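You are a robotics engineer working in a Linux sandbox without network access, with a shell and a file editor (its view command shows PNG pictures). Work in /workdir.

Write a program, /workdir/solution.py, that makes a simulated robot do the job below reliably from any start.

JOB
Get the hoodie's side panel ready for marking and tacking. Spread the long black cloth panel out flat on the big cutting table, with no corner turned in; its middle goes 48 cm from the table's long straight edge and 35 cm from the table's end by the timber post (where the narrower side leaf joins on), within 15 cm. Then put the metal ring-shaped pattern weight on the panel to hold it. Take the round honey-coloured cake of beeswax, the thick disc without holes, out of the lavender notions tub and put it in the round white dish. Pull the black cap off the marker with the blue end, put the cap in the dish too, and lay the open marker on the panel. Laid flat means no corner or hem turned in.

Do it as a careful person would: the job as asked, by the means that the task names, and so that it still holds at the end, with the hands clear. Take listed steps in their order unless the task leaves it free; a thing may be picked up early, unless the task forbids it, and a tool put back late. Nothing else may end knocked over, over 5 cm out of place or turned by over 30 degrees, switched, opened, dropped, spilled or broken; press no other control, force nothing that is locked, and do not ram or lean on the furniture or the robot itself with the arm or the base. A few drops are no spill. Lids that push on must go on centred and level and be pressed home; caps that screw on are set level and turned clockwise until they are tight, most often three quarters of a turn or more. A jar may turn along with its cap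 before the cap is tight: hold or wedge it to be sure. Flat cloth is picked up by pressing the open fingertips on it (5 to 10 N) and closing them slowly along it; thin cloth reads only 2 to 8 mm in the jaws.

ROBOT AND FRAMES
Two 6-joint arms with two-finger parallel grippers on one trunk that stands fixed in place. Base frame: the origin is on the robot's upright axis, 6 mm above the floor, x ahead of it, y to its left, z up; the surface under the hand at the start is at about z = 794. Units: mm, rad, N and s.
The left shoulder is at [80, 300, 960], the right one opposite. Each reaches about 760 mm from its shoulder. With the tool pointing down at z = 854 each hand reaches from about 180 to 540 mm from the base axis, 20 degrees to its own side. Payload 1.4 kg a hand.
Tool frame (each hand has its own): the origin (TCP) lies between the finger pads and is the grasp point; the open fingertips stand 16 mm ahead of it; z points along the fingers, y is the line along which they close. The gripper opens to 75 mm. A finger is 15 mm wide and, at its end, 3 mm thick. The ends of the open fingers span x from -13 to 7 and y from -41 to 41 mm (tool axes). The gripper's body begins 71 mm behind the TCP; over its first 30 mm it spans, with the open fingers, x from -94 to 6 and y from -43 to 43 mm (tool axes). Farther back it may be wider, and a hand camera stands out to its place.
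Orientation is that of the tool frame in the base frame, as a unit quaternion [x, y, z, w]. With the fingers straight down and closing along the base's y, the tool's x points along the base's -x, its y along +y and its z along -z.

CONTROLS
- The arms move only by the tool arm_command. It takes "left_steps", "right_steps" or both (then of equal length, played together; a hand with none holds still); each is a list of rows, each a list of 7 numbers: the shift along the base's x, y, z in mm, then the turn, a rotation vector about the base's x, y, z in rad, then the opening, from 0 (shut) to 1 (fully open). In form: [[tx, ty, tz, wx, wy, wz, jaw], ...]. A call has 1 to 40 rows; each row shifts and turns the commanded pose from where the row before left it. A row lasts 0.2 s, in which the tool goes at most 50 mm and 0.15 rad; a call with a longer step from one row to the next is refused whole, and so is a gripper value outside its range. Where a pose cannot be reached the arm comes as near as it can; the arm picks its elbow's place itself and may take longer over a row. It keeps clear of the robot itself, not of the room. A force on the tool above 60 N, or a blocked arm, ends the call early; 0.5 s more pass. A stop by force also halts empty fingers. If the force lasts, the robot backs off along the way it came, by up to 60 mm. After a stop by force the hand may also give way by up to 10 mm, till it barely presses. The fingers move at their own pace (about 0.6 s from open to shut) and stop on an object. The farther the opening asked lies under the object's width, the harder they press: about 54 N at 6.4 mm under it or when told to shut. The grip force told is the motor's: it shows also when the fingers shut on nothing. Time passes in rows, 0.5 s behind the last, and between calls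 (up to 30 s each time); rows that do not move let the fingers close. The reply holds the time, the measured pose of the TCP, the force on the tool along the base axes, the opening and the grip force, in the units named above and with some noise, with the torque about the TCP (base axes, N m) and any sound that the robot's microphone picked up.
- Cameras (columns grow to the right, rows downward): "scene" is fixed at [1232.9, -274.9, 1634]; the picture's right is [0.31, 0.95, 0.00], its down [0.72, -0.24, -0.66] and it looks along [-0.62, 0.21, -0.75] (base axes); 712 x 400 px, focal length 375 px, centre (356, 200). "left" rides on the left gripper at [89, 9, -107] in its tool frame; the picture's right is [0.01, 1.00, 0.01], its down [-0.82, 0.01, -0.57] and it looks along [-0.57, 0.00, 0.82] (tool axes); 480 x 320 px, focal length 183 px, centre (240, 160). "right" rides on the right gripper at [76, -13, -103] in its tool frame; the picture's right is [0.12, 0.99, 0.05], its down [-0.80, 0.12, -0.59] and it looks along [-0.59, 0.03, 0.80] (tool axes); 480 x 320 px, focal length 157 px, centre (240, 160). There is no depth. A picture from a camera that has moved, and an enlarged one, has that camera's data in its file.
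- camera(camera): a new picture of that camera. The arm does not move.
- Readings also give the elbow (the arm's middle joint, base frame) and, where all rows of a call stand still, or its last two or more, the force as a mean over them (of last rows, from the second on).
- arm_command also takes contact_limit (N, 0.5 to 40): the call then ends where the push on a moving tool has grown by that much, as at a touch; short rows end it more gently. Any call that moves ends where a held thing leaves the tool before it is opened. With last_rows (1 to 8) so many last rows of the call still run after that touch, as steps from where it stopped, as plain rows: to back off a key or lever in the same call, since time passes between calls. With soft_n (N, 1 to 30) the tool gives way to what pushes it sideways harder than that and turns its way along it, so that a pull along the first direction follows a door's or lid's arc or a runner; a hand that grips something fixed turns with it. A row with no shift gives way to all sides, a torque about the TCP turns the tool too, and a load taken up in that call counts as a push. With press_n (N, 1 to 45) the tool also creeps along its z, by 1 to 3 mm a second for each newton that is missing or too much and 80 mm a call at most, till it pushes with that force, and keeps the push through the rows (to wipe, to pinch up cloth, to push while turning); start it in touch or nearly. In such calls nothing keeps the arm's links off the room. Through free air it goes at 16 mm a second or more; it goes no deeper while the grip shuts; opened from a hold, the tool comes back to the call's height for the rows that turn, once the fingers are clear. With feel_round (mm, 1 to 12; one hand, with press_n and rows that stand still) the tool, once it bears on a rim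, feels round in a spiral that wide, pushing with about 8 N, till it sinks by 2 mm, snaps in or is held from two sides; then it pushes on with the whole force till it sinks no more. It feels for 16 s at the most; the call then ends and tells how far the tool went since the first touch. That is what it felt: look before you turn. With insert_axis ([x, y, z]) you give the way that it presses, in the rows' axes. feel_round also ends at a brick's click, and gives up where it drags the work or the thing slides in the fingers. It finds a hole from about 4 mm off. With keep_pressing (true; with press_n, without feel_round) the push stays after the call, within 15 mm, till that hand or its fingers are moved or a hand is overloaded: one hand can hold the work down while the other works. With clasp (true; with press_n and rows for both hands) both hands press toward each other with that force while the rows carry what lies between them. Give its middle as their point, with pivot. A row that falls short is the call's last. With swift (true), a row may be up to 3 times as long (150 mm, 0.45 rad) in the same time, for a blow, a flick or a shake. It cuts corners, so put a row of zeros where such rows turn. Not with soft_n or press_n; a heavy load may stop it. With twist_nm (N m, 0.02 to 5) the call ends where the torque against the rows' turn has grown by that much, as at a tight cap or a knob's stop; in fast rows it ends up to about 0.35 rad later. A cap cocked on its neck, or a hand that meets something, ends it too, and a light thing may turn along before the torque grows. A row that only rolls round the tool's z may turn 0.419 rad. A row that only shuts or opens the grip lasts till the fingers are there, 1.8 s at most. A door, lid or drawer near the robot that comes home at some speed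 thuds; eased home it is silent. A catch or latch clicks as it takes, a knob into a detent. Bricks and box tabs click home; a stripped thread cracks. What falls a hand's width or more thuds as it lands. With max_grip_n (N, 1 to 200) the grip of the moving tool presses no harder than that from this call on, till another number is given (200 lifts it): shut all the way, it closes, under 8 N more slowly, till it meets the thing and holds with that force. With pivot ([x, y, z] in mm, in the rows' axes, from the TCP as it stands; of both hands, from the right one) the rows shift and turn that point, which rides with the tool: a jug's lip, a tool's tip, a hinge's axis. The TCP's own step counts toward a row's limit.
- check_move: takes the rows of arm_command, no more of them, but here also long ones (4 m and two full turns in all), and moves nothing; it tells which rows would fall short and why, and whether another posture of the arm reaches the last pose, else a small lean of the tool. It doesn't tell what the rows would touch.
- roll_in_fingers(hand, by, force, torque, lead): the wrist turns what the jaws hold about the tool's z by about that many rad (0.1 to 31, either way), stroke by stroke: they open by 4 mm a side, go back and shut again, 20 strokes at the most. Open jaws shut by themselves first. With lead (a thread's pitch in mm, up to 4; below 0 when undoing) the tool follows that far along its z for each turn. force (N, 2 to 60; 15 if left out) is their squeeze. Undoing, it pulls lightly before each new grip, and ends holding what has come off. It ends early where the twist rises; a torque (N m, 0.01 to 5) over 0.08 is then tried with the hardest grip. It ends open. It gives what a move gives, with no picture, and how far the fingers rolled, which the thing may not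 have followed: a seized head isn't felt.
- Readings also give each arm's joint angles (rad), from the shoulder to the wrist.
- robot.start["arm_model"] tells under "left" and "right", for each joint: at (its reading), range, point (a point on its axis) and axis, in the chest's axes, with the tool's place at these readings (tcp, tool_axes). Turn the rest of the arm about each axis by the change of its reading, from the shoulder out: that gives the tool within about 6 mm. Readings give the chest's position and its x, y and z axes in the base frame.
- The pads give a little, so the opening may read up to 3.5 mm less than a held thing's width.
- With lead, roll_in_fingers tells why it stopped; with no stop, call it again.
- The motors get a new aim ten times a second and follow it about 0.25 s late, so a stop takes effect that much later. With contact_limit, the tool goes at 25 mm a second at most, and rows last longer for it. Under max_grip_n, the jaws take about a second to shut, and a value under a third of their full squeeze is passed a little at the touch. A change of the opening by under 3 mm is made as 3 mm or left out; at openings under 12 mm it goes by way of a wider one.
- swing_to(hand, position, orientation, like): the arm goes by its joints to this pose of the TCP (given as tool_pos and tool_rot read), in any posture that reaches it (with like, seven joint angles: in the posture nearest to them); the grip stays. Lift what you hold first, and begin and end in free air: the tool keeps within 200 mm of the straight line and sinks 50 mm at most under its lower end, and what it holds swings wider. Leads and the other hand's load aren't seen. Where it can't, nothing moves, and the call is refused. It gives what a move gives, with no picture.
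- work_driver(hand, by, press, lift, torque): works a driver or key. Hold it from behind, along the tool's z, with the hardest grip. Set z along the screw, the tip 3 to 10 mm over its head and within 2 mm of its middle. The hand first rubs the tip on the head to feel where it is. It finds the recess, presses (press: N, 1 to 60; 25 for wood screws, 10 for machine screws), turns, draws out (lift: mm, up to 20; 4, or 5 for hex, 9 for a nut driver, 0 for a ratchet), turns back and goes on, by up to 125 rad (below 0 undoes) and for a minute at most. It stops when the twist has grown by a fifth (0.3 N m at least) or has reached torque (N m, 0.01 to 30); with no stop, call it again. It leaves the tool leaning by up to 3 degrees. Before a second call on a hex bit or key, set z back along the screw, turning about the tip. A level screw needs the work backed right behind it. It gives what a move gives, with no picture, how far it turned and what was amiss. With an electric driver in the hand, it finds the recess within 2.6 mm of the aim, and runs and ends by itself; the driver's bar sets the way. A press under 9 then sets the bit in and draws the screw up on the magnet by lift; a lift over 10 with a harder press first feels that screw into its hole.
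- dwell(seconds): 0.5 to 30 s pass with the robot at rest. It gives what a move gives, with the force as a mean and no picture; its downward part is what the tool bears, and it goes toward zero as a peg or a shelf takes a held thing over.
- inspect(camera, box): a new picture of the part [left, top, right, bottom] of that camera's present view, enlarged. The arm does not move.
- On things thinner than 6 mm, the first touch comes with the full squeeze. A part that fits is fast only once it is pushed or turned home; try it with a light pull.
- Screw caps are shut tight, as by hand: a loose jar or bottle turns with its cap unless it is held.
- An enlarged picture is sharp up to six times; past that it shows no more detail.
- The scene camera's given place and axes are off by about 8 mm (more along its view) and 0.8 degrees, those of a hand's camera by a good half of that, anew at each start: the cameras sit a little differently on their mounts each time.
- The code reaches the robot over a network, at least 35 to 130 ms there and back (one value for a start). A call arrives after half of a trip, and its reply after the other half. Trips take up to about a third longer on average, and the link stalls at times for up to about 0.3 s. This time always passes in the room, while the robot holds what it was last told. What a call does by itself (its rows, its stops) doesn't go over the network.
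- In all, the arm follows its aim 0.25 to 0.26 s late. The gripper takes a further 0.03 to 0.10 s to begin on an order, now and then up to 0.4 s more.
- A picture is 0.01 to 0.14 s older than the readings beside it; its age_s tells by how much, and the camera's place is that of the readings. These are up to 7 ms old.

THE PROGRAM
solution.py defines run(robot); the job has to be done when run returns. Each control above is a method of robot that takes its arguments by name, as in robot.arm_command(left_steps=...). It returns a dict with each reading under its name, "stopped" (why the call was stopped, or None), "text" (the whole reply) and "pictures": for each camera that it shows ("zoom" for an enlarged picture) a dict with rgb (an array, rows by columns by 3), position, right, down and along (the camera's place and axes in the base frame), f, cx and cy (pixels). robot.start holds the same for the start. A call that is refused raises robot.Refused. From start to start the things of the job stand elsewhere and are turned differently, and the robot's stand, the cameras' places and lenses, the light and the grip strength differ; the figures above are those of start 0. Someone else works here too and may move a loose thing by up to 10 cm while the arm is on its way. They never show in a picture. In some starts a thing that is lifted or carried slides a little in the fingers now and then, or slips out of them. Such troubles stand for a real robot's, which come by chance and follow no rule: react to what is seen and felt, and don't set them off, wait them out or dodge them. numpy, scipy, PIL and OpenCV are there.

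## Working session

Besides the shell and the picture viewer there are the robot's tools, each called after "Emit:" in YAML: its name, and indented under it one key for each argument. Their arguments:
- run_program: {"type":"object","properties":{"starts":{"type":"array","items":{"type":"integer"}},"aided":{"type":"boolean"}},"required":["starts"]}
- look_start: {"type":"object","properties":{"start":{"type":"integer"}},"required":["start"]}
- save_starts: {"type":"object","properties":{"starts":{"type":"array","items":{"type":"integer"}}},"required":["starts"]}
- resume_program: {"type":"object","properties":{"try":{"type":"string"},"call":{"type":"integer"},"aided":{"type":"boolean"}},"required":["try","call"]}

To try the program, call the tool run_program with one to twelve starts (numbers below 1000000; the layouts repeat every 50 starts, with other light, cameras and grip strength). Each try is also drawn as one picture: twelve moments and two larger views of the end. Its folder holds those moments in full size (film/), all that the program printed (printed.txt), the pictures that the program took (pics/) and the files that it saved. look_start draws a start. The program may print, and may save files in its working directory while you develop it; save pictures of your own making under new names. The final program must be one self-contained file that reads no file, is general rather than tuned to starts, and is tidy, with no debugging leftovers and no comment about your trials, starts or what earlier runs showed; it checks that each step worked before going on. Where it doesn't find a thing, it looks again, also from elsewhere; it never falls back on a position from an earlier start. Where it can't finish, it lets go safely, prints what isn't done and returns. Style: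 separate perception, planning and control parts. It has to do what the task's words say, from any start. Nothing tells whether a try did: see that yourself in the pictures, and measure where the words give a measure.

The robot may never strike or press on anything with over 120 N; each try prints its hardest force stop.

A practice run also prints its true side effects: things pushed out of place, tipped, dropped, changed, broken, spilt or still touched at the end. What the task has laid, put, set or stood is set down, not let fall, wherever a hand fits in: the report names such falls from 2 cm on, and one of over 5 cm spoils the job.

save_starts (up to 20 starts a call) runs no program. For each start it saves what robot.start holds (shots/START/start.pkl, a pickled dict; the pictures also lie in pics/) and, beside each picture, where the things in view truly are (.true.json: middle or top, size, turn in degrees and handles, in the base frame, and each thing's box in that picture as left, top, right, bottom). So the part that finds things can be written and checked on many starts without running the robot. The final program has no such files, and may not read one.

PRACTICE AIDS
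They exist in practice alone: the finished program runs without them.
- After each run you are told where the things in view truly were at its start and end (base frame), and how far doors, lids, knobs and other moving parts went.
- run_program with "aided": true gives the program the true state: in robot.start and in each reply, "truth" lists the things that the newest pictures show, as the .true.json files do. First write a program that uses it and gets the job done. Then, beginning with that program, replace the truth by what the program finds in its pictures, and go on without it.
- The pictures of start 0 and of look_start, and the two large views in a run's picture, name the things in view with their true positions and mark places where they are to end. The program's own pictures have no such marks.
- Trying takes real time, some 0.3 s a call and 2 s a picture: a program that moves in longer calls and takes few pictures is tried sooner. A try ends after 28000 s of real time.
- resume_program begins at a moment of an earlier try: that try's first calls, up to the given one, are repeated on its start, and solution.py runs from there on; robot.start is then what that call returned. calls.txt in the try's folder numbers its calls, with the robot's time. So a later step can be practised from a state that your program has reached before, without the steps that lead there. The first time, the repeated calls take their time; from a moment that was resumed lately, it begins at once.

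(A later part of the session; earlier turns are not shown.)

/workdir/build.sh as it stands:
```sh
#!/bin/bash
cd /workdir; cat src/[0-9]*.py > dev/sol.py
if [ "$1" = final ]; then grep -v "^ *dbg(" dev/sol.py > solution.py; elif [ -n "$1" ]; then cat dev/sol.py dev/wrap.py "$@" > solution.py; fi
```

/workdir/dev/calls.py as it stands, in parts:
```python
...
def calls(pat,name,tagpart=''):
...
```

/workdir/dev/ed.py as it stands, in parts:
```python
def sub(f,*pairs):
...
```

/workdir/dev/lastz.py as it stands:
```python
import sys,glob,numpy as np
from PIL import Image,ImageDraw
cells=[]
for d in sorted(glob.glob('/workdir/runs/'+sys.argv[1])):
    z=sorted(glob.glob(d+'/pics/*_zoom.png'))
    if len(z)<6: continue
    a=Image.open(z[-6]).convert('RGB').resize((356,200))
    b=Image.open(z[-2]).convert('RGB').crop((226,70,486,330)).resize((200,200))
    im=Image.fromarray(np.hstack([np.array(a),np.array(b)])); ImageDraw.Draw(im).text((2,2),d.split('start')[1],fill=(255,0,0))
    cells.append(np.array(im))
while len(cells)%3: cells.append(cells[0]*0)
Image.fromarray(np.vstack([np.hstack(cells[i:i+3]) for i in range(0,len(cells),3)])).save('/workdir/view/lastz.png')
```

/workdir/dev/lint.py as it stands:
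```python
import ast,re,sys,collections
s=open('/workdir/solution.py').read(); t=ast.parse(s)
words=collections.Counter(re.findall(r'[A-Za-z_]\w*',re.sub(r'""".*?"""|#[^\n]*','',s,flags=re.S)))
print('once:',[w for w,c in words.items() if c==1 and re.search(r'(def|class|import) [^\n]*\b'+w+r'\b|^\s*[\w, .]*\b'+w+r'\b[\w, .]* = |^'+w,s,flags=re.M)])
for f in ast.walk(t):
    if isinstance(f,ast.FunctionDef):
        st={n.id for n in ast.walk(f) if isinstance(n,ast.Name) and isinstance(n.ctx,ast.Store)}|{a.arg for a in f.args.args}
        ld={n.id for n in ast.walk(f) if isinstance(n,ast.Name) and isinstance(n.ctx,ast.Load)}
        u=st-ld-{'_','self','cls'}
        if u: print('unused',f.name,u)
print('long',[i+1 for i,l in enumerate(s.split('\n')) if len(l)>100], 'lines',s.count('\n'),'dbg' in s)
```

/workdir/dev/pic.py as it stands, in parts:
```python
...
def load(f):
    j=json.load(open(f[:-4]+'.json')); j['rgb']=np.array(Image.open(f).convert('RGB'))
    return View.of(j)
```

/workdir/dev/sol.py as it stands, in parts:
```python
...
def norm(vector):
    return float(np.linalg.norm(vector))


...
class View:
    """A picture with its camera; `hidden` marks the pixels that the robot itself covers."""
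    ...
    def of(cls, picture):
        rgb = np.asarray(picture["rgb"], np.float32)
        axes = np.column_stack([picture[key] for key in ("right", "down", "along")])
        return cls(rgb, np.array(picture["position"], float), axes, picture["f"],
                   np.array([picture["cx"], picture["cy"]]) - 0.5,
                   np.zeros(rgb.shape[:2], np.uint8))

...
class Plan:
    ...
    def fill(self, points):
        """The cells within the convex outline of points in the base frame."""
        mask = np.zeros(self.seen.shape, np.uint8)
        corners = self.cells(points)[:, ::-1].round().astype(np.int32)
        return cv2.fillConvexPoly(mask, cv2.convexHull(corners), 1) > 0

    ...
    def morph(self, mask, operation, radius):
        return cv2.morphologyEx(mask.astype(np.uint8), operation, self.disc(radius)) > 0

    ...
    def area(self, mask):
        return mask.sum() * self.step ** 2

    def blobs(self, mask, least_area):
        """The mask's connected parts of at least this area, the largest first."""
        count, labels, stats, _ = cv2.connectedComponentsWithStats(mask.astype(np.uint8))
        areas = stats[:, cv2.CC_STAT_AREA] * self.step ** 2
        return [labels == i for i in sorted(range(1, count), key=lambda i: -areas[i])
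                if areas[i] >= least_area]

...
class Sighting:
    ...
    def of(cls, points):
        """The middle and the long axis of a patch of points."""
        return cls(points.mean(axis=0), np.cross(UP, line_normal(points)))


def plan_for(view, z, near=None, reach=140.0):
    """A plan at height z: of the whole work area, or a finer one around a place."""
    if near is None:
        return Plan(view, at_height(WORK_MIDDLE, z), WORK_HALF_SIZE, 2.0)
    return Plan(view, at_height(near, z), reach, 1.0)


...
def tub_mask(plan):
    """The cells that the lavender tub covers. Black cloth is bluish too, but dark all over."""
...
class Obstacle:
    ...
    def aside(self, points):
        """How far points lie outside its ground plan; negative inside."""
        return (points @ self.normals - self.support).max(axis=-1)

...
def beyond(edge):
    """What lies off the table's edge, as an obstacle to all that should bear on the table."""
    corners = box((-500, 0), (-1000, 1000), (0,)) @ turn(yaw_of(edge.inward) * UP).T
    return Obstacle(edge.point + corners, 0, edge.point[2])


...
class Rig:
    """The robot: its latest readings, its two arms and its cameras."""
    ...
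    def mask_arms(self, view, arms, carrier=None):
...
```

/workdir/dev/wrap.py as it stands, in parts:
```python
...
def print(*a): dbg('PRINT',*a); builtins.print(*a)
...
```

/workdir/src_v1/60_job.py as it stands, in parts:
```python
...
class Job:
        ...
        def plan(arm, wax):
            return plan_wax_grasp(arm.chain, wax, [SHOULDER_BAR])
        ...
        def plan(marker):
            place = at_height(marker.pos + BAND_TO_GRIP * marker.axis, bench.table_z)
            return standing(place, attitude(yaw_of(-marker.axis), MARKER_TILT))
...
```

View /workdir/view/a.png

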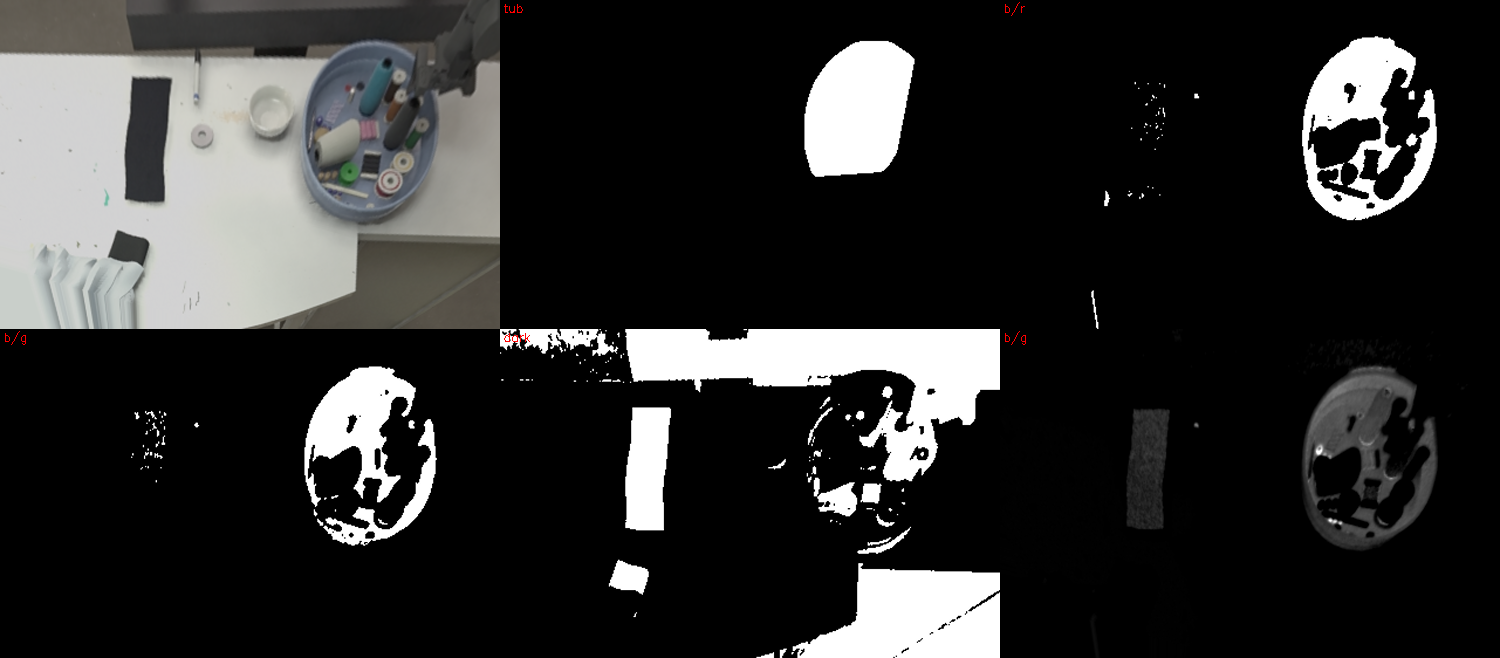

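```bash
cd /workdir; cp dev/sol.py dev/sol_old.py; sed -n 20,50p src/10_base.py; python3 - <<'E'
import sys; sys.path.insert(0,'dev')
from ed import sub
sub('30',('''    for blob in plan.blobs(lavender, 1500):
        if plan.area(blob & ~dark) > 1500:
            return plan.fill(plan.points[blob])
    return np.zeros_like(dark)
''','''    pieces = np.zeros_like(dark)
    for blob in plan.blobs(lavender, 1500):
        if plan.area(blob & ~dark) > 1500:
            pieces |= blob
    groups = plan.blobs(plan.morph(pieces, cv2.MORPH_DILATE, 20), 0)
    return plan.fill(plan.points[pieces & groups[0]]) if groups else pieces
'''))
sub('60',('''        if not thing or beyond(self.edge).aside(thing.pos) < -10:
''','''        if not thing or not -10 < beyond(self.edge).aside(thing.pos) < WORK_DEPTH:
'''))
sub('10',('LEAF_WIDTH = 480.0\n','LEAF_WIDTH = 480.0\nWORK_DEPTH = 600.0                        # how far from the table\'s long edge things may lie\n'))
E
./build.sh final; python3 dev/lint.py; cd dev; cat > cmp.py <<'E'
from calls import *
import sol_old, multiprocessing as mp
def one(d):
    pat=d.split('/')[-1]; out=[]
    for name in ('find_ring','find_dish','find_marker'):
        for lab,v,a,T,_ in calls(pat,name):
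            p=plan_for(v,*a); m,o=tub_mask(p),sol_old.tub_mask(p)
            if (m!=o).any():
                x,y=getattr(sol,name)(v,*a),getattr(sol_old,name)(v,*a)
                out.append((lab,name,x and x.pos,y and y.pos) if bool(x)!=bool(y) or x and norm(x.pos-y.pos)>1 else 1)
            else: out.append(0)
    return out
if __name__=='__main__':
    ds=[d.rsplit('/',1)[0] for d in sorted(glob.glob('/workdir/runs/*/calls.pkl'))][-80:]
    with mp.Pool(2) as p: R=[x for o in p.map(one,ds) for x in o]
    print(len(R),'mask changed',sum(x!=0 for x in R),[x for x in R if x not in (0,1)])
E
time timeout 400 python3 cmp.py 2>&1 | tail; python3 wide.py | cut -c1-260
```

```text
DEG = np.pi / 180
UP = np.array([0.0, 0.0, 1.0])

# What the job asks for.
GOAL_FROM_EDGE, GOAL_FROM_END, GOAL_TOLERANCE = 480.0, 350.0, 150.0

# Nominal sizes of the furniture and the things.
TABLE_Z = 794.0
LEAF_WIDTH = 480.0
PANEL_LENGTH, PANEL_WIDTH = 337.0, 112.0
RING_RADIUS, RING_HOLE, RING_HEIGHT = 31.0, 10.5, 8.0
WAX_RADIUS, WAX_TOP_RADIUS, WAX_HEIGHT = 22.0, 20.8, 16.0
WAX_PROFILE = ((19.5, 0), (21.4, 2.5), (21.4, 13.5), (19.5, 16))      # radius, depth under its top
DISH_RADIUS, DISH_HEIGHT, DISH_FLOOR = 58.5, 36.0, 7.0
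TUB_HEIGHT, TUB_FLOOR = 52.0, 4.0
MARKER_RADIUS, MARKER_LENGTH, CAP_RADIUS, CAP_LENGTH = 7.5, 127.0, 8.0, 38.0
BAND_TO_END, BAND_TO_CAP = 9.0, 90.0      # from the middle of the marker's blue band
BAND_TO_GRIP = 20.0                       # to where the marker is held
GRIP_TO_CAP = BAND_TO_CAP + CAP_LENGTH / 2 - BAND_TO_GRIP
BAND_HEIGHT = 12.0                        # of what shows of that band, over the table


# ======================================================================================
# Geometry and robot model
# ======================================================================================

def norm(vector):
    return float(np.linalg.norm(vector))


def unit(vector):
once: ['numpy', 'Exception', 'an', 'run']
long [] lines 2109 False
Traceback (most recent call last):
  File "/workdir/dev/cmp.py", line 15, in <module>
    with mp.Pool(2) as p: R=[x for o in p.map(one,ds) for x in o]
                                        ~~~~~^^^^^^^^
NameError: name 'dbg' is not defined
tub 160 pct [0. 0. 0.] none [31, 303, 326, 366, 368, 381, 416, 425, 431] far []
goal 160 pct [19.8 37.5 58.3] none [22, 23, 34, 38, 39, 302, 334, 421, 423] far [(318, 84)]
panel 142 pct [16.8 29.5 56.8] none [3, 14, 20, 21, 25, 32, 35, 311, 314, 320, 322, 325, 332, 335, 338, 364, 370, 371, 372, 375, 376, 382, 385, 388, 403, 414, 418, 420, 422, 432] far [(318, 70)]
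beeswax 142 pct [ 18.6  35.8 155.1] none 59 far [(4, 61), (318, 84), (404, 480)]
ring weight 142 pct [17.6 35.3 52.5] none [16, 331] far [(318, 71)]
dish 142 pct [17.8 35.9 62. ] none [] far [(350, 68), (373, 67)]
marker 142 pct [17.2 33.5 91.8] none [3, 14, 16, 18, 20, 24, 310, 311, 316, 318, 322, 360, 361, 370, 372, 376, 382, 402, 403, 413, 414, 420, 422, 426, 430, 432] far [(317, 89), (417, 92), (418, 340)]
real	0m32.574s
user	0m55.179s
sys	0m3.161s
```

```bash
cd /workdir/dev; sed -i 's/^def one(d):/sol_old.dbg=lambda *a:None\ndef one(d):/' cmp.py; time timeout 500 python3 cmp.py 2>&1 | tail -5; python3 - <<'E'
from calls import *
import types,json
for name,ns in (('black side panel',[3, 14, 20, 21, 25, 32, 35, 311, 314, 320, 322, 325, 332, 335, 338, 364, 370, 371, 372, 375, 376, 382, 385, 388, 403, 414, 418, 420, 422, 432]),('pattern weight',[16,331]),('fabric marker',[3, 14, 16, 18, 20, 24, 310, 311, 316, 318, 322, 360, 361, 370, 372, 376, 382, 402, 403, 413, 414, 420, 422, 426, 430, 432]),('notions tub',[31, 303, 326, 366, 368, 381, 416, 425, 431])):
    o=[]
    for n in ns:
        st=pickle.load(open(f'/workdir/shots/{n}/start.pkl','rb'))
        rig=Rig(types.SimpleNamespace(start=st)); v=rig.mask_arms(View.of(st['pictures']['scene']),rig.arms)
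        b=[x['box'] for x in json.load(open(f'/workdir/shots/{n}/pics/000_scene.true.json'))['things'] if x['name']==name and 'box' in x]
        o.append((n,round(float(v.hidden[b[0][1]:b[0][3],b[0][0]:b[0][2]].mean()),2) if b else 'unseen'))
    print(name,o)
E
```

```text
1844 mask changed 6 []
black side panel [(3, 0.11), (14, 0.29), (20, 0.15), (21, 0.2), (25, 0.11), (32, 0.16), (35, 0.22), (311, 0.15), (314, 0.22), (320, 0.19), (322, 0.27), (325, 0.61), (332, 0.17), (335, 0.3), (338, 0.21), (364, 0.27), (370, 0.17), (371, 0.43), (372, 0.2), (375, 0.1), (376, 0.21), (382, 0.11), (385, 0.28), (388, 0.22), (403, 0.42), (414, 0.32), (418, 0.21), (420, 0.1), (422, 0.46), (432, 0.19)]
pattern weight [(16, 0.99), (331, 0.0)]
fabric marker [(3, 0.83), (14, 0.51), (16, 0.77), (18, 0.66), (20, 0.44), (24, 0.37), (310, 0.34), (311, 1.0), (316, 0.57), (318, 0.93), (322, 0.31), (360, 0.16), (361, 0.38), (370, 0.75), (372, 0.98), (376, 0.91), (382, 0.46), (402, 0.0), (403, 0.58), (413, 0.0), (414, 0.39), (420, 0.17), (422, 0.4), (426, 0.32), (430, 0.0), (432, 0.27)]
notions tub [(31, 'unseen'), (303, 'unseen'), (326, 'unseen'), (366, 'unseen'), (368, 'unseen'), (381, 'unseen'), (416, 'unseen'), (425, 0.35), (431, 'unseen')]
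real	0m49.379s
user	1m22.064s
sys	0m4.385s
```

```bash
cd /workdir; ./build.sh dev/none.py; cat dev/sum.py | head -40
```

```text
"""usage: sum.py run   compact per-start summary from aided logs"""
import sys,pickle,glob,re,numpy as np,cv2
for d in sorted(glob.glob(f'/workdir/runs/{int(sys.argv[1]):03d}_*'),key=lambda d:int(d.split('start')[1])):
    L=pickle.load(open(d+'/log.pkl','rb')); T={}; T0={}; ev=[]
    for i,(tag,r) in enumerate(L):
        for x in r.get('truth') or []:
            n=x['name']
            if n in('black side panel','pattern weight','cake of beeswax','sorting dish','fabric marker','marker cap','left end of the cutting table'):
                c=np.array(x.get('centre') or x.get('top')); 
                if n in T and np.linalg.norm((c-T[n][0])[:2])>(5 if 'dish' in n else 20) and ('dish' in n or not re.search('put_|push|lift_off|pull_|park<move_cap|take<.*wax',tag) or 'close_in' in tag): ev.append(f"{i}:{n.split()[-1]}{np.linalg.norm((c-T[n][0])[:2]):.0f}@{tag.split('<')[0]}/{tag.split('<')[-2] if '<' in tag else ''}")
                T[n]=(c,x); T0.setdefault(n,c)
    tr=open(d+'/trace.txt').read()
    f=lambda p:' '.join(re.findall(p,tr))
    miss=np.linalg.norm((T['black side panel'][0]-T['left end of the cutting table'][0])[:2]) if T else -1
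    print(d.split('start')[1],f'miss {miss:.0f}/',f(r'miss (\d+)'),'| calNone',tr.count('shift None'),'| rim',f(r'rim 0(\.\d\d)'),'| held',max(re.findall(r'held cap 0(\.\d+)',tr),default=''),'| pull',f(r'pull (\d+)')[-2:],'| dish',[round(np.hypot(*map(float,x.split()[:2]))) for x in re.findall(r'in dish \w+ .(.*).',tr)],'| None',f(r'(?:find|match)_(ring|dish|wax|marker|cap|panel|table_end|tub) None'),'| heard',f(r'heard: (\w+)'),'|',' '.join(ev))
```

Emit:
run_program:
  starts: [218,404,402,331,413,318,350,217,220]
  aided: true

```text
start 218: the program ran to its end; ended at 345 s after 256 calls; force stops 0; side effects: none; picture: runs/045_start218/film.png
truly, at the start (base frame, mm): black side panel middle [505.0, -454.0, 809.0], its own corners [[343.0, -377.0, 808.0], [330.0, -488.0, 808.0], [665.0, -524.0, 808.0], [678.0, -412.0, 808.0]], 100% lying open; left end of the cutting table top [770.0, -234.0, 807.0], turned -95.0 degrees; pattern weight middle [518.0, -249.0, 811.0], turned 87.0 degrees; cake of beeswax middle [507.0, 50.0, 819.0], turned -87.0 degrees; sorting dish top [491.0, -108.0, 814.0], turned -79.0 degrees; fabric marker middle [371.0, -319.0, 815.0], turned -103.0 degrees; spool of thread middle [431.0, 243.0, 836.0], turned -102.0 degrees; marker cap middle [318.0, -305.0, 815.0], turned -103.0 degrees; spool of thread middle [481.0, 241.0, 836.0], turned -102.0 degrees; spool of thread middle [502.0, 276.0, 836.0], turned -102.0 degrees; thread cone middle [442.0, 186.0, 856.0], turned -102.0 degrees; spare button middle [382.0, 177.0, 813.0], turned -102.0 degrees; thread cone middle [544.0, 236.0, 856.0], turned -102.0 degrees; thimble middle [410.0, 144.0, 821.0], turned -102.0 degrees; spare button middle [380.0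, 143.0, 812.0], turned -72.0 degrees; spool of thread middle [562.0, 281.0, 836.0], turned -102.0 degrees
truly, at the end (base frame, mm): black side panel middle [678.0, -272.0, 809.0], its own corners [[509.0, -332.0, 809.0], [578.0, -420.0, 808.0], [840.0, -208.0, 808.0], [770.0, -120.0, 808.0]], 100% lying open; left end of the cutting table top [770.0, -234.0, 807.0], turned -95.0 degrees; pattern weight middle [697.0, -251.0, 814.0], turned 84.0 degrees; cake of beeswax middle [504.0, -122.0, 822.0], turned -77.0 degrees; sorting dish top [499.0, -111.0, 814.0], turned -79.0 degrees; fabric marker middle [610.0, -320.0, 817.0], turned -32.0 degrees; spool of thread middle [431.0, 243.0, 836.0], turned -102.0 degrees; spool of thread middle [502.0, 276.0, 836.0], turned -102.0 degrees; spool of thread middle [481.0, 241.0, 836.0], turned -102.0 degrees; thread cone middle [442.0, 187.0, 856.0], turned -102.0 degrees; spare button middle [382.0, 177.0, 813.0], turned -102.0 degrees; spool of thread middle [562.0, 281.0, 836.0], turned -102.0 degrees; spare button middle [380.0, 144.0, 812.0], turned -72.0 degrees; thread cone middle [544.0, 237.0, 856.0], turned -102.0 degrees; card of bias binding middle [506.0, 170.0, 816.0], turned -94.0 degrees
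weighting the panel: the ring weight slipped out of the fingers

start 404: the program ran to its end; ended at 311 s after 214 calls; force stops 0; side effects: none; picture: runs/045_start404/film.png
truly, at the start (base frame, mm): black side panel middle [446.0, -488.0, 802.0], its own corners [[279.0, -421.0, 801.0], [273.0, -533.0, 801.0], [610.0, -548.0, 801.0], [616.0, -436.0, 801.0]], 100% lying open; left end of the cutting table top [696.0, -252.0, 800.0], turned -91.0 degrees; pattern weight middle [421.0, -332.0, 804.0], turned -173.0 degrees; cake of beeswax middle [415.0, 11.0, 812.0], turned -3.0 degrees; sorting dish top [414.0, -152.0, 807.0], turned -77.0 degrees; fabric marker middle [305.0, -359.0, 808.0], turned -97.0 degrees; spool of thread middle [337.0, 203.0, 829.0], turned -101.0 degrees; spool of thread middle [407.0, 237.0, 829.0], turned -101.0 degrees; spool of thread middle [387.0, 201.0, 829.0], turned -101.0 degrees; thread cone middle [348.0, 147.0, 849.0], turned -101.0 degrees; marker cap middle [251.0, -351.0, 808.0], turned -97.0 degrees; thread cone middle [450.0, 198.0, 849.0], turned -101.0 degrees; spool of thread middle [467.0, 242.0, 829.0], turned -101.0 degrees; sorting dish middle [414.0, -152.0, 818.0], turned -77.0 degrees; spare button middle [288.0, 136.0, 806.0], turned -101.0 degrees; thimble middle [317.0, 104.0, 814.0], turned -101.0 degrees
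truly, at the end (base frame, mm): black side panel middle [651.0, -275.0, 801.0], its own corners [[485.0, -342.0, 801.0], [558.0, -427.0, 801.0], [809.0, -203.0, 801.0], [735.0, -119.0, 801.0]], 100% lying open; left end of the cutting table top [696.0, -252.0, 800.0], turned -91.0 degrees; pattern weight middle [671.0, -251.0, 807.0], turned -173.0 degrees; cake of beeswax middle [430.0, -145.0, 815.0], turned 3.0 degrees; sorting dish top [420.0, -152.0, 807.0], turned -76.0 degrees; fabric marker middle [601.0, -313.0, 810.0], turned -18.0 degrees; spool of thread middle [408.0, 239.0, 829.0], turned -101.0 degrees; spool of thread middle [338.0, 204.0, 829.0], turned -101.0 degrees; spool of thread middle [388.0, 203.0, 829.0], turned -101.0 degrees; spool of thread middle [468.0, 244.0, 829.0], turned -101.0 degrees; thread cone middle [451.0, 200.0, 849.0], turned -101.0 degrees; thread cone middle [350.0, 148.0, 849.0], turned -101.0 degrees; reel of ribbon middle [520.0, 214.0, 811.0], turned -101.0 degrees; thimble middle [319.0, 105.0, 814.0], turned -101.0 degrees; card of bias binding middle [414.0, 133.0, 809.0], turned -93.0 degrees

start 402: the program ran to its end; ended at 292 s after 210 calls; force stops 0; side effects: none; picture: runs/045_start402/film.png
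truly, at the start (base frame, mm): black side panel middle [415.0, -396.0, 798.0], its own corners [[251.0, -325.0, 798.0], [242.0, -437.0, 798.0], [578.0, -460.0, 798.0], [587.0, -349.0, 798.0]], 100% lying open; left end of the cutting table top [672.0, -167.0, 797.0], turned -93.0 degrees; pattern weight middle [410.0, -245.0, 801.0], turned -11.0 degrees; cake of beeswax middle [431.0, 79.0, 809.0], turned 77.0 degrees; sorting dish top [374.0, -61.0, 804.0], turned -93.0 degrees; fabric marker middle [259.0, -258.0, 805.0], turned -92.0 degrees; spool of thread middle [391.0, 301.0, 826.0], turned -93.0 degrees; thread cone middle [440.0, 268.0, 846.0], turned -93.0 degrees; spool of thread middle [376.0, 263.0, 826.0], turned -93.0 degrees; spool of thread middle [450.0, 315.0, 826.0], turned -93.0 degrees; spool of thread middle [327.0, 258.0, 826.0], turned -93.0 degrees; thread cone middle [346.0, 204.0, 846.0], turned -93.0 degrees; card of bias binding middle [411.0, 197.0, 806.0], turned -85.0 degrees; reel of ribbon middle [506.0, 292.0, 808.0], turned -93.0 degrees; notions tub middle [450.0, 186.0, 823.0], turned -93.0 degrees; card of bias binding middle [502.0, 211.0, 806.0], turned -9.0 degrees
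truly, at the end (base frame, mm): black side panel middle [624.0, -219.0, 798.0], its own corners [[457.0, -283.0, 798.0], [528.0, -369.0, 798.0], [785.0, -151.0, 798.0], [712.0, -66.0, 798.0]], 100% lying open; left end of the cutting table top [672.0, -167.0, 797.0], turned -93.0 degrees; pattern weight middle [645.0, -187.0, 804.0], turned -12.0 degrees; cake of beeswax middle [389.0, -62.0, 812.0], turned 95.0 degrees; sorting dish top [379.0, -68.0, 804.0], turned -93.0 degrees; fabric marker middle [551.0, -260.0, 807.0], turned -32.0 degrees; spool of thread middle [330.0, 259.0, 826.0], turned -92.0 degrees; spool of thread middle [379.0, 265.0, 826.0], turned -92.0 degrees; spool of thread middle [452.0, 318.0, 826.0], turned -93.0 degrees; thread cone middle [442.0, 271.0, 846.0], turned -93.0 degrees; thread cone middle [349.0, 206.0, 846.0], turned -93.0 degrees; spare button middle [291.0, 186.0, 802.0], turned -92.0 degrees; reel of ribbon middle [508.0, 295.0, 808.0], turned -92.0 degrees; card of bias binding middle [415.0, 200.0, 806.0], turned -85.0 degrees; thimble middle [325.0, 158.0, 811.0], turned -92.0 degrees; notions tub middle [454.0, 188.0, 823.0], turned -92.0 degrees

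start 331: the program ran to its end; ended at 326 s after 245 calls; force stops 0; side effects: none; picture: runs/045_start331/film.png
truly, at the start (base frame, mm): black side panel middle [536.0, -432.0, 800.0], its own corners [[363.0, -383.0, 800.0], [369.0, -495.0, 800.0], [705.0, -475.0, 800.0], [700.0, -363.0, 800.0]], 100% lying open; left end of the cutting table top [761.0, -172.0, 799.0], turned -85.0 degrees; pattern weight middle [350.0, -102.0, 802.0], turned 37.0 degrees; cake of beeswax middle [503.0, 61.0, 810.0], turned 171.0 degrees; sorting dish top [457.0, -97.0, 805.0], turned -87.0 degrees; fabric marker middle [378.0, -325.0, 806.0], turned -89.0 degrees; spool of thread middle [432.0, 288.0, 827.0], turned -71.0 degrees; spool of thread middle [383.0, 253.0, 827.0], turned -71.0 degrees; thread cone middle [440.0, 240.0, 847.0], turned -71.0 degrees; spool of thread middle [383.0, 212.0, 827.0], turned -71.0 degrees; marker cap middle [324.0, -325.0, 806.0], turned -89.0 degrees; reel of ribbon middle [492.0, 287.0, 809.0], turned -71.0 degrees; spool of thread middle [339.0, 188.0, 827.0], turned -71.0 degrees; thread cone middle [377.0, 145.0, 847.0], turned -71.0 degrees; card of bias binding middle [440.0, 164.0, 808.0], turned -63.0 degrees; card of bias binding middle [519.0, 211.0, 808.0], turned 13.0 degrees
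truly, at the end (base frame, mm): black side panel middle [658.0, -202.0, 800.0], its own corners [[502.0, -289.0, 800.0], [586.0, -363.0, 800.0], [808.0, -113.0, 800.0], [726.0, -37.0, 800.0]], 100% lying open; left end of the cutting table top [761.0, -172.0, 799.0], turned -85.0 degrees; pattern weight middle [666.0, -191.0, 805.0], turned 24.0 degrees; cake of beeswax middle [463.0, -118.0, 813.0], turned 158.0 degrees; sorting dish top [464.0, -106.0, 805.0], turned -89.0 degrees; fabric marker middle [574.0, -276.0, 809.0], turned -12.0 degrees; spool of thread middle [432.0, 288.0, 827.0], turned -71.0 degrees; thread cone middle [439.0, 241.0, 847.0], turned -71.0 degrees; spool of thread middle [383.0, 212.0, 827.0], turned -71.0 degrees; spool of thread middle [339.0, 189.0, 827.0], turned -71.0 degrees; reel of ribbon middle [492.0, 288.0, 809.0], turned -71.0 degrees; thread cone middle [377.0, 146.0, 847.0], turned -71.0 degrees; card of bias binding middle [440.0, 164.0, 808.0], turned -63.0 degrees; reel of ribbon middle [557.0, 273.0, 812.0], turned -71.0 degrees; card of bias binding middle [519.0, 211.0, 808.0], turned 13.0 degrees; notions tub middle [480.0, 168.0, 824.0], turned -71.0 degrees
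truly, parts that move: top left chest drawer slides from 0 (shut) to 323 (open) mm: 0 at the start, 0 to 0 on the way, 0 at the end
putting the beeswax in the dish: an arm fell short of its aim

start 413: the program ran to its end; ended at 288 s after 210 calls; force stops 0; side effects: none; picture: runs/045_start413/film.png
truly, at the start (base frame, mm): black side panel middle [447.0, -431.0, 795.0], its own corners [[280.0, -366.0, 795.0], [275.0, -478.0, 795.0], [612.0, -490.0, 795.0], [617.0, -378.0, 795.0]], 100% lying open; left end of the cutting table top [695.0, -193.0, 793.0], turned -91.0 degrees; pattern weight middle [280.0, -150.0, 797.0], turned 78.0 degrees; cake of beeswax middle [430.0, 62.0, 805.0], turned -72.0 degrees; sorting dish top [400.0, -96.0, 800.0], turned -102.0 degrees; fabric marker middle [301.0, -297.0, 801.0], turned -90.0 degrees; spool of thread middle [324.0, 240.0, 822.0], turned -93.0 degrees; thread cone middle [344.0, 186.0, 842.0], turned -93.0 degrees; spool of thread middle [388.0, 284.0, 822.0], turned -93.0 degrees; spool of thread middle [373.0, 246.0, 822.0], turned -93.0 degrees; thread cone middle [437.0, 252.0, 842.0], turned -93.0 degrees; spool of thread middle [447.0, 298.0, 822.0], turned -93.0 degrees; spare button middle [286.0, 167.0, 799.0], turned -93.0 degrees; sorting dish middle [400.0, -96.0, 812.0], turned -102.0 degrees; thimble middle [319.0, 139.0, 808.0], turned -93.0 degrees; card of bias binding middle [409.0, 180.0, 803.0], turned -85.0 degrees
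truly, at the end (base frame, mm): black side panel middle [637.0, -226.0, 795.0], its own corners [[461.0, -250.0, 795.0], [511.0, -350.0, 795.0], [808.0, -196.0, 795.0], [756.0, -97.0, 795.0]], 100% lying open; left end of the cutting table top [695.0, -193.0, 793.0], turned -91.0 degrees; pattern weight middle [667.0, -210.0, 800.0], turned 32.0 degrees; cake of beeswax middle [414.0, -106.0, 822.0], turned -144.0 degrees; sorting dish top [402.0, -84.0, 800.0], turned -102.0 degrees; fabric marker middle [577.0, -254.0, 804.0], turned -36.0 degrees; spool of thread middle [390.0, 286.0, 822.0], turned -92.0 degrees; spool of thread middle [326.0, 242.0, 822.0], turned -92.0 degrees; spool of thread middle [375.0, 248.0, 822.0], turned -92.0 degrees; spool of thread middle [449.0, 301.0, 822.0], turned -92.0 degrees; thread cone middle [439.0, 254.0, 842.0], turned -92.0 degrees; thread cone middle [346.0, 188.0, 842.0], turned -92.0 degrees; reel of ribbon middle [505.0, 278.0, 804.0], turned -92.0 degrees; card of bias binding middle [412.0, 182.0, 803.0], turned -84.0 degrees; thimble middle [322.0, 141.0, 808.0], turned -92.0 degrees; notions tub middle [450.0, 172.0, 819.0], turned -92.0 degrees
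truly, parts that move: top left chest drawer slides from 0 (shut) to 323 (open) mm: 0 at the start, 0 to 0 on the way, 0 at the end

start 318: the program ran to its end; ended at 319 s after 233 calls; force stops 0; side effects: none; picture: runs/045_start318/film.png
truly, at the start (base frame, mm): black side panel middle [505.0, -454.0, 809.0], its own corners [[343.0, -377.0, 808.0], [330.0, -488.0, 808.0], [665.0, -524.0, 808.0], [678.0, -412.0, 808.0]], 100% lying open; left end of the cutting table top [770.0, -234.0, 807.0], turned -95.0 degrees; pattern weight middle [518.0, -249.0, 811.0], turned 87.0 degrees; cake of beeswax middle [507.0, 50.0, 819.0], turned -87.0 degrees; sorting dish top [491.0, -108.0, 814.0], turned -79.0 degrees; fabric marker middle [371.0, -319.0, 815.0], turned -103.0 degrees; spool of thread middle [431.0, 243.0, 836.0], turned -102.0 degrees; marker cap middle [318.0, -305.0, 815.0], turned -103.0 degrees; spool of thread middle [481.0, 241.0, 836.0], turned -102.0 degrees; spool of thread middle [502.0, 276.0, 836.0], turned -102.0 degrees; thread cone middle [442.0, 186.0, 856.0], turned -102.0 degrees; spare button middle [382.0, 177.0, 813.0], turned -102.0 degrees; thread cone middle [544.0, 236.0, 856.0], turned -102.0 degrees; thimble middle [410.0, 144.0, 821.0], turned -102.0 degrees; spool of thread middle [562.0, 281.0, 836.0], turned -102.0 degrees; spare button middle [380.0, 143.0, 812.0], turned -72.0 degrees
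truly, at the end (base frame, mm): black side panel middle [667.0, -266.0, 809.0], its own corners [[521.0, -368.0, 808.0], [611.0, -434.0, 808.0], [807.0, -163.0, 808.0], [717.0, -96.0, 808.0]], 100% lying open; left end of the cutting table top [770.0, -234.0, 807.0], turned -95.0 degrees; pattern weight middle [685.0, -239.0, 814.0], turned 83.0 degrees; cake of beeswax middle [507.0, -109.0, 822.0], turned -69.0 degrees; sorting dish top [495.0, -114.0, 814.0], turned -78.0 degrees; fabric marker middle [639.0, -313.0, 817.0], turned -7.0 degrees; spool of thread middle [434.0, 245.0, 836.0], turned -101.0 degrees; spool of thread middle [483.0, 243.0, 836.0], turned -101.0 degrees; thread cone middle [445.0, 189.0, 856.0], turned -101.0 degrees; spool of thread middle [564.0, 284.0, 836.0], turned -101.0 degrees; thread cone middle [547.0, 240.0, 856.0], turned -101.0 degrees; card of bias binding middle [509.0, 173.0, 816.0], turned -93.0 degrees; ribbed plastic tag middle [442.0, 100.0, 813.0], turned -126.0 degrees

start 350: the program ran to its end; ended at 322 s after 227 calls; force stops 0; side effects: none; picture: runs/045_start350/film.png
truly, at the start (base frame, mm): black side panel middle [541.0, -436.0, 795.0], its own corners [[367.0, -392.0, 795.0], [376.0, -504.0, 795.0], [712.0, -474.0, 795.0], [703.0, -363.0, 795.0]], 100% lying open; left end of the cutting table top [759.0, -170.0, 794.0], turned -84.0 degrees; pattern weight middle [344.0, -121.0, 798.0], turned -149.0 degrees; cake of beeswax middle [470.0, 40.0, 806.0], turned -42.0 degrees; sorting dish top [471.0, -114.0, 801.0], turned -71.0 degrees; fabric marker middle [377.0, -321.0, 801.0], turned -69.0 degrees; spool of thread middle [346.0, 206.0, 823.0], turned -87.0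 degrees; spool of thread middle [405.0, 257.0, 823.0], turned -87.0 degrees; spool of thread middle [394.0, 217.0, 823.0], turned -87.0 degrees; thread cone middle [371.0, 155.0, 843.0], turned -87.0 degrees; thread cone middle [457.0, 230.0, 843.0], turned -87.0 degrees; spool of thread middle [462.0, 277.0, 823.0], turned -87.0 degrees; marker cap middle [326.0, -340.0, 801.0], turned -69.0 degrees; spare button middle [315.0, 129.0, 799.0], turned -87.0 degrees; thimble middle [352.0, 105.0, 808.0], turned -87.0 degrees; card of bias binding middle [437.0, 156.0, 803.0], turned -79.0 degrees
truly, at the end (base frame, mm): black side panel middle [680.0, -217.0, 795.0], its own corners [[508.0, -265.0, 795.0], [571.0, -358.0, 795.0], [845.0, -162.0, 795.0], [780.0, -71.0, 795.0]], 100% lying open; left end of the cutting table top [759.0, -170.0, 794.0], turned -84.0 degrees; pattern weight middle [692.0, -210.0, 800.0], turned -170.0 degrees; cake of beeswax middle [485.0, -128.0, 812.0], turned -51.0 degrees; sorting dish top [476.0, -108.0, 801.0], turned -70.0 degrees; fabric marker middle [600.0, -276.0, 804.0], turned -25.0 degrees; spool of thread middle [405.0, 257.0, 823.0], turned -86.0 degrees; spool of thread middle [346.0, 206.0, 823.0], turned -86.0 degrees; spool of thread middle [462.0, 278.0, 823.0], turned -86.0 degrees; spool of thread middle [395.0, 217.0, 823.0], turned -86.0 degrees; thread cone middle [457.0, 230.0, 843.0], turned -86.0 degrees; thread cone middle [371.0, 155.0, 843.0], turned -86.0 degrees; reel of ribbon middle [520.0, 261.0, 805.0], turned -86.0 degrees; spare button middle [316.0, 129.0, 799.0], turned -86.0 degrees; card of bias binding middle [437.0, 156.0, 803.0], turned -78.0 degrees; thimble middle [352.0, 106.0, 808.0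], turned -86.0 degrees
truly, parts that move: top left chest drawer slides from 0 (shut) to 323 (open) mm: 0 at the start, 0 to 0 on the way, 0 at the end

start 217: the program ran to its end; ended at 273 s after 205 calls; force stops 0; side effects: none; picture: runs/045_start217/film.png
truly, at the start (base frame, mm): black side panel middle [494.0, -554.0, 809.0], its own corners [[327.0, -489.0, 809.0], [322.0, -601.0, 809.0], [659.0, -612.0, 809.0], [664.0, -500.0, 809.0]], 100% lying open; left end of the cutting table top [742.0, -315.0, 807.0], turned -90.0 degrees; pattern weight middle [472.0, -423.0, 811.0], turned -17.0 degrees; cake of beeswax middle [502.0, -71.0, 819.0], turned 122.0 degrees; sorting dish top [443.0, -232.0, 814.0], turned -109.0 degrees; fabric marker middle [333.0, -430.0, 815.0], turned -110.0 degrees; sorting dish middle [443.0, -232.0, 825.0], turned -109.0 degrees; spool of thread middle [471.0, 164.0, 836.0], turned -81.0 degrees; spool of thread middle [416.0, 138.0, 836.0], turned -81.0 degrees; marker cap middle [282.0, -410.0, 815.0], turned -110.0 degrees; thread cone middle [470.0, 116.0, 856.0], turned -81.0 degrees; reel of ribbon middle [530.0, 153.0, 818.0], turned -81.0 degrees; spool of thread middle [409.0, 97.0, 836.0], turned -81.0 degrees; spool of thread middle [362.0, 82.0, 836.0], turned -81.0 degrees; chalk pencil middle [482.0, -103.0, 817.0], turned 101.0 degrees; big purple bead middle [460.0, -88.0, 820.0], turned -81.0 degrees
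truly, at the end (base frame, mm): black side panel middle [680.0, -305.0, 809.0], its own corners [[543.0, -418.0, 809.0], [637.0, -477.0, 809.0], [811.0, -191.0, 809.0], [717.0, -131.0, 809.0]], 100% lying open; left end of the cutting table top [742.0, -315.0, 807.0], turned -90.0 degrees; pattern weight middle [679.0, -289.0, 814.0], turned 12.0 degrees; cake of beeswax middle [453.0, -245.0, 822.0], turned 102.0 degrees; sorting dish top [444.0, -240.0, 814.0], turned -107.0 degrees; fabric marker middle [625.0, -383.0, 817.0], turned -1.0 degrees; spool of thread middle [420.0, 140.0, 836.0], turned -81.0 degrees; spool of thread middle [474.0, 166.0, 836.0], turned -81.0 degrees; spool of thread middle [366.0, 84.0, 836.0], turned -81.0 degrees; spool of thread middle [413.0, 99.0, 836.0], turned -81.0 degrees; thread cone middle [474.0, 118.0, 856.0], turned -81.0 degrees

start 220: the program ran to its end; ended at 319 s after 225 calls; force stops 0; side effects: none; picture: runs/045_start220/film.png
truly, at the start (base frame, mm): black side panel middle [457.0, -395.0, 808.0], its own corners [[298.0, -313.0, 808.0], [281.0, -424.0, 808.0], [615.0, -470.0, 808.0], [632.0, -360.0, 808.0]], 100% lying open; left end of the cutting table top [729.0, -184.0, 806.0], turned -96.0 degrees; pattern weight middle [440.0, -233.0, 810.0], turned 163.0 degrees; cake of beeswax middle [494.0, 88.0, 818.0], turned 49.0 degrees; sorting dish top [458.0, -53.0, 813.0], turned -106.0 degrees; fabric marker middle [308.0, -254.0, 814.0], turned -105.0 degrees; spool of thread middle [415.0, 279.0, 835.0], turned -101.0 degrees; thread cone middle [427.0, 223.0, 855.0], turned -101.0 degrees; spool of thread middle [465.0, 278.0, 835.0], turned -101.0 degrees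; spool of thread middle [485.0, 314.0, 835.0], turned -101.0 degrees; spare button middle [366.0, 212.0, 812.0], turned -101.0 degrees; thimble middle [396.0, 180.0, 820.0], turned -101.0 degrees; thread cone middle [528.0, 275.0, 855.0], turned -101.0 degrees; spare button middle [365.0, 179.0, 811.0], turned -71.0 degrees; card of bias binding middle [491.0, 207.0, 815.0], turned -93.0 degrees; spool of thread middle [545.0, 319.0, 835.0], turned -101.0 degrees
truly, at the end (base frame, mm): black side panel middle [662.0, -232.0, 808.0], its own corners [[493.0, -290.0, 808.0], [562.0, -379.0, 808.0], [825.0, -170.0, 808.0], [757.0, -82.0, 808.0]], 100% lying open; left end of the cutting table top [729.0, -184.0, 806.0], turned -96.0 degrees; pattern weight middle [686.0, -240.0, 813.0], turned 159.0 degrees; cake of beeswax middle [469.0, -63.0, 821.0], turned 65.0 degrees; sorting dish top [462.0, -52.0, 813.0], turned -109.0 degrees; fabric marker middle [629.0, -282.0, 816.0], turned -21.0 degrees; spool of thread middle [415.0, 279.0, 835.0], turned -101.0 degrees; spool of thread middle [485.0, 313.0, 835.0], turned -101.0 degrees; spool of thread middle [465.0, 277.0, 835.0], turned -101.0 degrees; thread cone middle [427.0, 222.0, 855.0], turned -101.0 degrees; spool of thread middle [545.0, 319.0, 835.0], turned -101.0 degrees; thread cone middle [528.0, 274.0, 855.0], turned -101.0 degrees; thimble middle [396.0, 180.0, 820.0], turned -101.0 degrees; card of bias binding middle [491.0, 207.0, 815.0], turned -93.0 degrees; ribbed plastic tag middle [425.0, 133.0, 812.0], turned -126.0 degrees; reel of ribbon middle [597.0, 289.0, 817.0], turned -101.0 degrees
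```

```bash
cd /workdir; python3 dev/sum.py 45 | cut -c1-420; python3 dev/lastz.py '045*'; python3 - <<'E'
import pickle
L=pickle.load(open('runs/045_start413/log.pkl','rb')); last=None
for i,(tag,r) in enumerate(L):
    t={x['name']:x for x in r.get('truth') or []}
    w=t.get('cake of beeswax')
    if w:
        s=(w['centre'],w.get('tilt'),t.get('sorting dish',{}).get('top') or t.get('sorting dish',{}).get('centre'))
        if s[:2]!=last: print(i,tag[:50],s,[round(v) for v in r['right_tool_pos']] if 'right_tool_pos' in r else '',r.get('right_opening'),r.get('left_opening'))
        last=s[:2]
E
```

```text
217 miss 63/ 72 72 72 70 | calNone 0 | rim .44 .43 .43 .44 .47 .47 .47 .30 .29 | held .82 | pull 14 | dish [11, 25, 11, 25] | None  | heard pop | 127:dish5@open_to/put_in_dish
218 miss 100/ 141 141 98 98 | calNone 0 | rim .41 .43 .43 .38 .41 .42 .45 .47 .48 .48 .36 .42 .43 | held .82 | pull 28 | dish [5, 20, 14, 20] | None  | heard pop | 224:dish9@line/touch_down
220 miss 82/ 117 117 79 75 | calNone 0 | rim .43 .44 .47 .45 .46 .46 .36 .41 .43 | held .9 | pull 17 | dish [9, 19, 15, 19] | None wax | heard pop | 
318 miss 108/ 122 122 99 98 | calNone 2 | rim .40 .44 .43 .46 .46 .49 .48 .48 .32 .30 .38 | held .79 | pull 14 | dish [9, 21, 11, 21] | None wax | heard pop | 
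331 miss 107/ 127 127 108 106 | calNone 2 | rim .40 .39 .36 .43 .45 .47 .49 .48 .33 .34 | held .79 | pull 13 | dish [4, 17, 13, 17] | None ring ring wax | heard pop | 161:dish10@open_to/put_in_dish 164:dish7@line/lift_off 214:dish5@open_to/put_in_dish
350 miss 92/ 127 127 101 100 | calNone 0 | rim .39 .43 .42 .47 .46 .46 .47 .34 .41 | held .9 | pull 14 | dish [8, 9, 21, 9] | None wax | heard pop | 199:dish7@open_to/put_in_dish
402 miss 71/ 67 67 67 67 | calNone 0 | rim .42 .40 .39 .44 .47 .46 .47 .34 .40 | held .98 | pull 28 | dish [9, 19, 11, 19] | None wax | heard pop | 181:dish6@open_to/put_in_dish
404 miss 51/ 52 52 52 50 | calNone 0 | rim .41 .39 .36 .47 .45 .47 .47 .48 .34 .37 | held .94 | pull 28 | dish [7, 21, 12, 22] | None wax wax wax | heard pop | 
413 miss 67/ 64 64 64 59 | calNone 0 | rim .48 .47 .41 .45 .45 .47 .48 .36 .40 | held .92 | pull 21 | dish [7, 17, 16, 17] | None wax | heard pop | 182:dish7@open_to/put_in_dish
0 start ([430.0, 62.0, 805.0], 0, [400.0, -96.0, 812.0]) [245, -120, 1032] 75.1 75.1
90 line<sink<touch_down<make_room ([432.0, 64.0, 805.0], 0, [400.0, -96.0, 800.0]) [426, 73, 836] 12.8 75.1
91 line<sink<touch_down<make_room ([433.0, 65.0, 805.0], 0, [400.0, -96.0, 800.0]) [427, 74, 836] 12.8 75.1
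93 line<shove<make_room<take ([426.0, 77.0, 805.0], 0, [400.0, -96.0, 800.0]) [417, 89, 836] 12.8 75.1
94 line<shove<make_room<take ([423.0, 84.0, 805.0], 0, [400.0, -96.0, 800.0]) [414, 96, 835] 12.8 75.1
95 line<shove<make_room<take ([424.0, 83.0, 805.0], 0, [400.0, -96.0, 800.0]) [418, 91, 836] 12.8 75.1
96 line<shove<make_room<take ([430.0, 72.0, 805.0], 0, [400.0, -96.0, 800.0]) [424, 80, 836] 12.8 75.1
97 line<shove<make_room<take ([432.0, 67.0, 805.0], 0, [400.0, -96.0, 800.0]) [426, 75, 835] 12.8 75.1
98 lift_off<make_room<take<take_with_any ([430.0, 65.0, 805.0], 0, [400.0, -96.0, 800.0]) [424, 74, 837] 12.8 75.1
112 line<sink<touch_down<take ([431.0, 65.0, 805.0], 0, [400.0, -96.0, 800.0]) [428, 73, 820] 54.4 75.1
113 line<sink<touch_down<take ([433.0, 67.0, 805.0], 0, [400.0, -96.0, 800.0]) [430, 75, 820] 54.4 75.1
116 line<sink<take<take_with_any ([434.0, 68.0, 805.0], 0, [400.0, -96.0, 800.0]) [430, 76, 819] 46.3 75.1
118 grip<take<take_with_any<fetch ([433.0, 69.0, 805.0], 0, [400.0, -96.0, 800.0]) [431, 76, 820] 42.7 75.1
119 lift_off<take<take_with_any<fetch ([433.0, 68.0, 805.0], 0, [400.0, -96.0, 800.0]) [430, 77, 822] 42.7 75.1
120 line<move<lift_off<take ([429.0, 64.0, 811.0], 2, [400.0, -96.0, 800.0]) [427, 72, 827] 42.7 75.1
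121 line<move<take<take_with_any ([425.0, 62.0, 844.0], 0, [400.0, -96.0, 800.0]) [421, 70, 860] 42.7 75.1
122 line<move<take<take_with_any ([413.0, 54.0, 865.0], 1, [400.0, -96.0, 800.0]) [409, 62, 881] 42.7 75.1
123 travel<put_in_dish<move_wax<attempt ([404.0, -99.0, 866.0], 2, [400.0, -96.0, 812.0]) [404, -95, 879] 42.7 75.1
125 line<move<touch_down<set_down ([406.0, -99.0, 835.0], 0, [400.0, -96.0, 812.0]) [405, -95, 848] 42.7 75.1
126 line<move<touch_down<set_down ([404.0, -100.0, 815.0], 1, [400.0, -96.0, 812.0]) [404, -95, 828] 42.7 75.1
127 line<sink<touch_down<set_down ([404.0, -100.0, 811.0], 1, [400.0, -96.0, 812.0]) [404, -95, 824] 42.7 75.1
128 line<sink<touch_down<set_down ([406.0, -100.0, 809.0], 1, [400.0, -96.0, 812.0]) [405, -95, 821] 42.7 75.1
129 line<sink<touch_down<set_down ([410.0, -98.0, 809.0], 1, [402.0, -95.0, 812.0]) [408, -92, 821] 42.7 75.1
130 line<sink<touch_down<set_down ([412.0, -97.0, 809.0], 2, [404.0, -94.0, 812.0]) [410, -92, 821] 42.7 75.1
131 line<ease<set_down<put_in_dish ([411.0, -97.0, 809.0], 1, [403.0, -94.0, 812.0]) [410, -92, 822] 42.7 75.1
132 open_to<set_down<put_in_dish<move_wax ([412.0, -99.0, 808.0], 0, [405.0, -97.0, 812.0]) [409, -92, 821] 52.7 75.1
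133 lift_off<set_down<put_in_dish<move_wax ([412.0, -98.0, 808.0], 0, [405.0, -97.0, 812.0]) [405, -93, 824] 52.7 75.1
177 line<move<touch_down<set_down ([414.0, -100.0, 808.0], 0, [405.0, -97.0, 812.0]) [469, -537, 843] 13.7 15.1
178 line<sink<touch_down<set_down ([415.0, -100.0, 808.0], 0, [407.0, -97.0, 812.0]) [469, -537, 843] 13.7 15.1
179 line<sink<touch_down<set_down ([416.0, -99.0, 810.0], 3, [407.0, -96.0, 813.0]) [469, -537, 843] 13.7 15.1
180 line<sink<touch_down<set_down ([417.0, -99.0, 816.0], 13, [407.0, -93.0, 817.0]) [469, -537, 843] 13.7 15.1
181 line<ease<set_down<put_in_dish ([417.0, -98.0, 816.0], 13, [407.0, -93.0, 817.0]) [469, -537, 843] 13.7 15.1
182 open_to<set_down<put_in_dish<move_cap ([415.0, -108.0, 822.0], 91, [403.0, -87.0, 812.0]) [469, -537, 843] 13.7 25.0
183 lift_off<set_down<put_in_dish<move_cap ([414.0, -106.0, 822.0], 91, [402.0, -84.0, 812.0]) [469, -537, 843] 13.7 25.0
```

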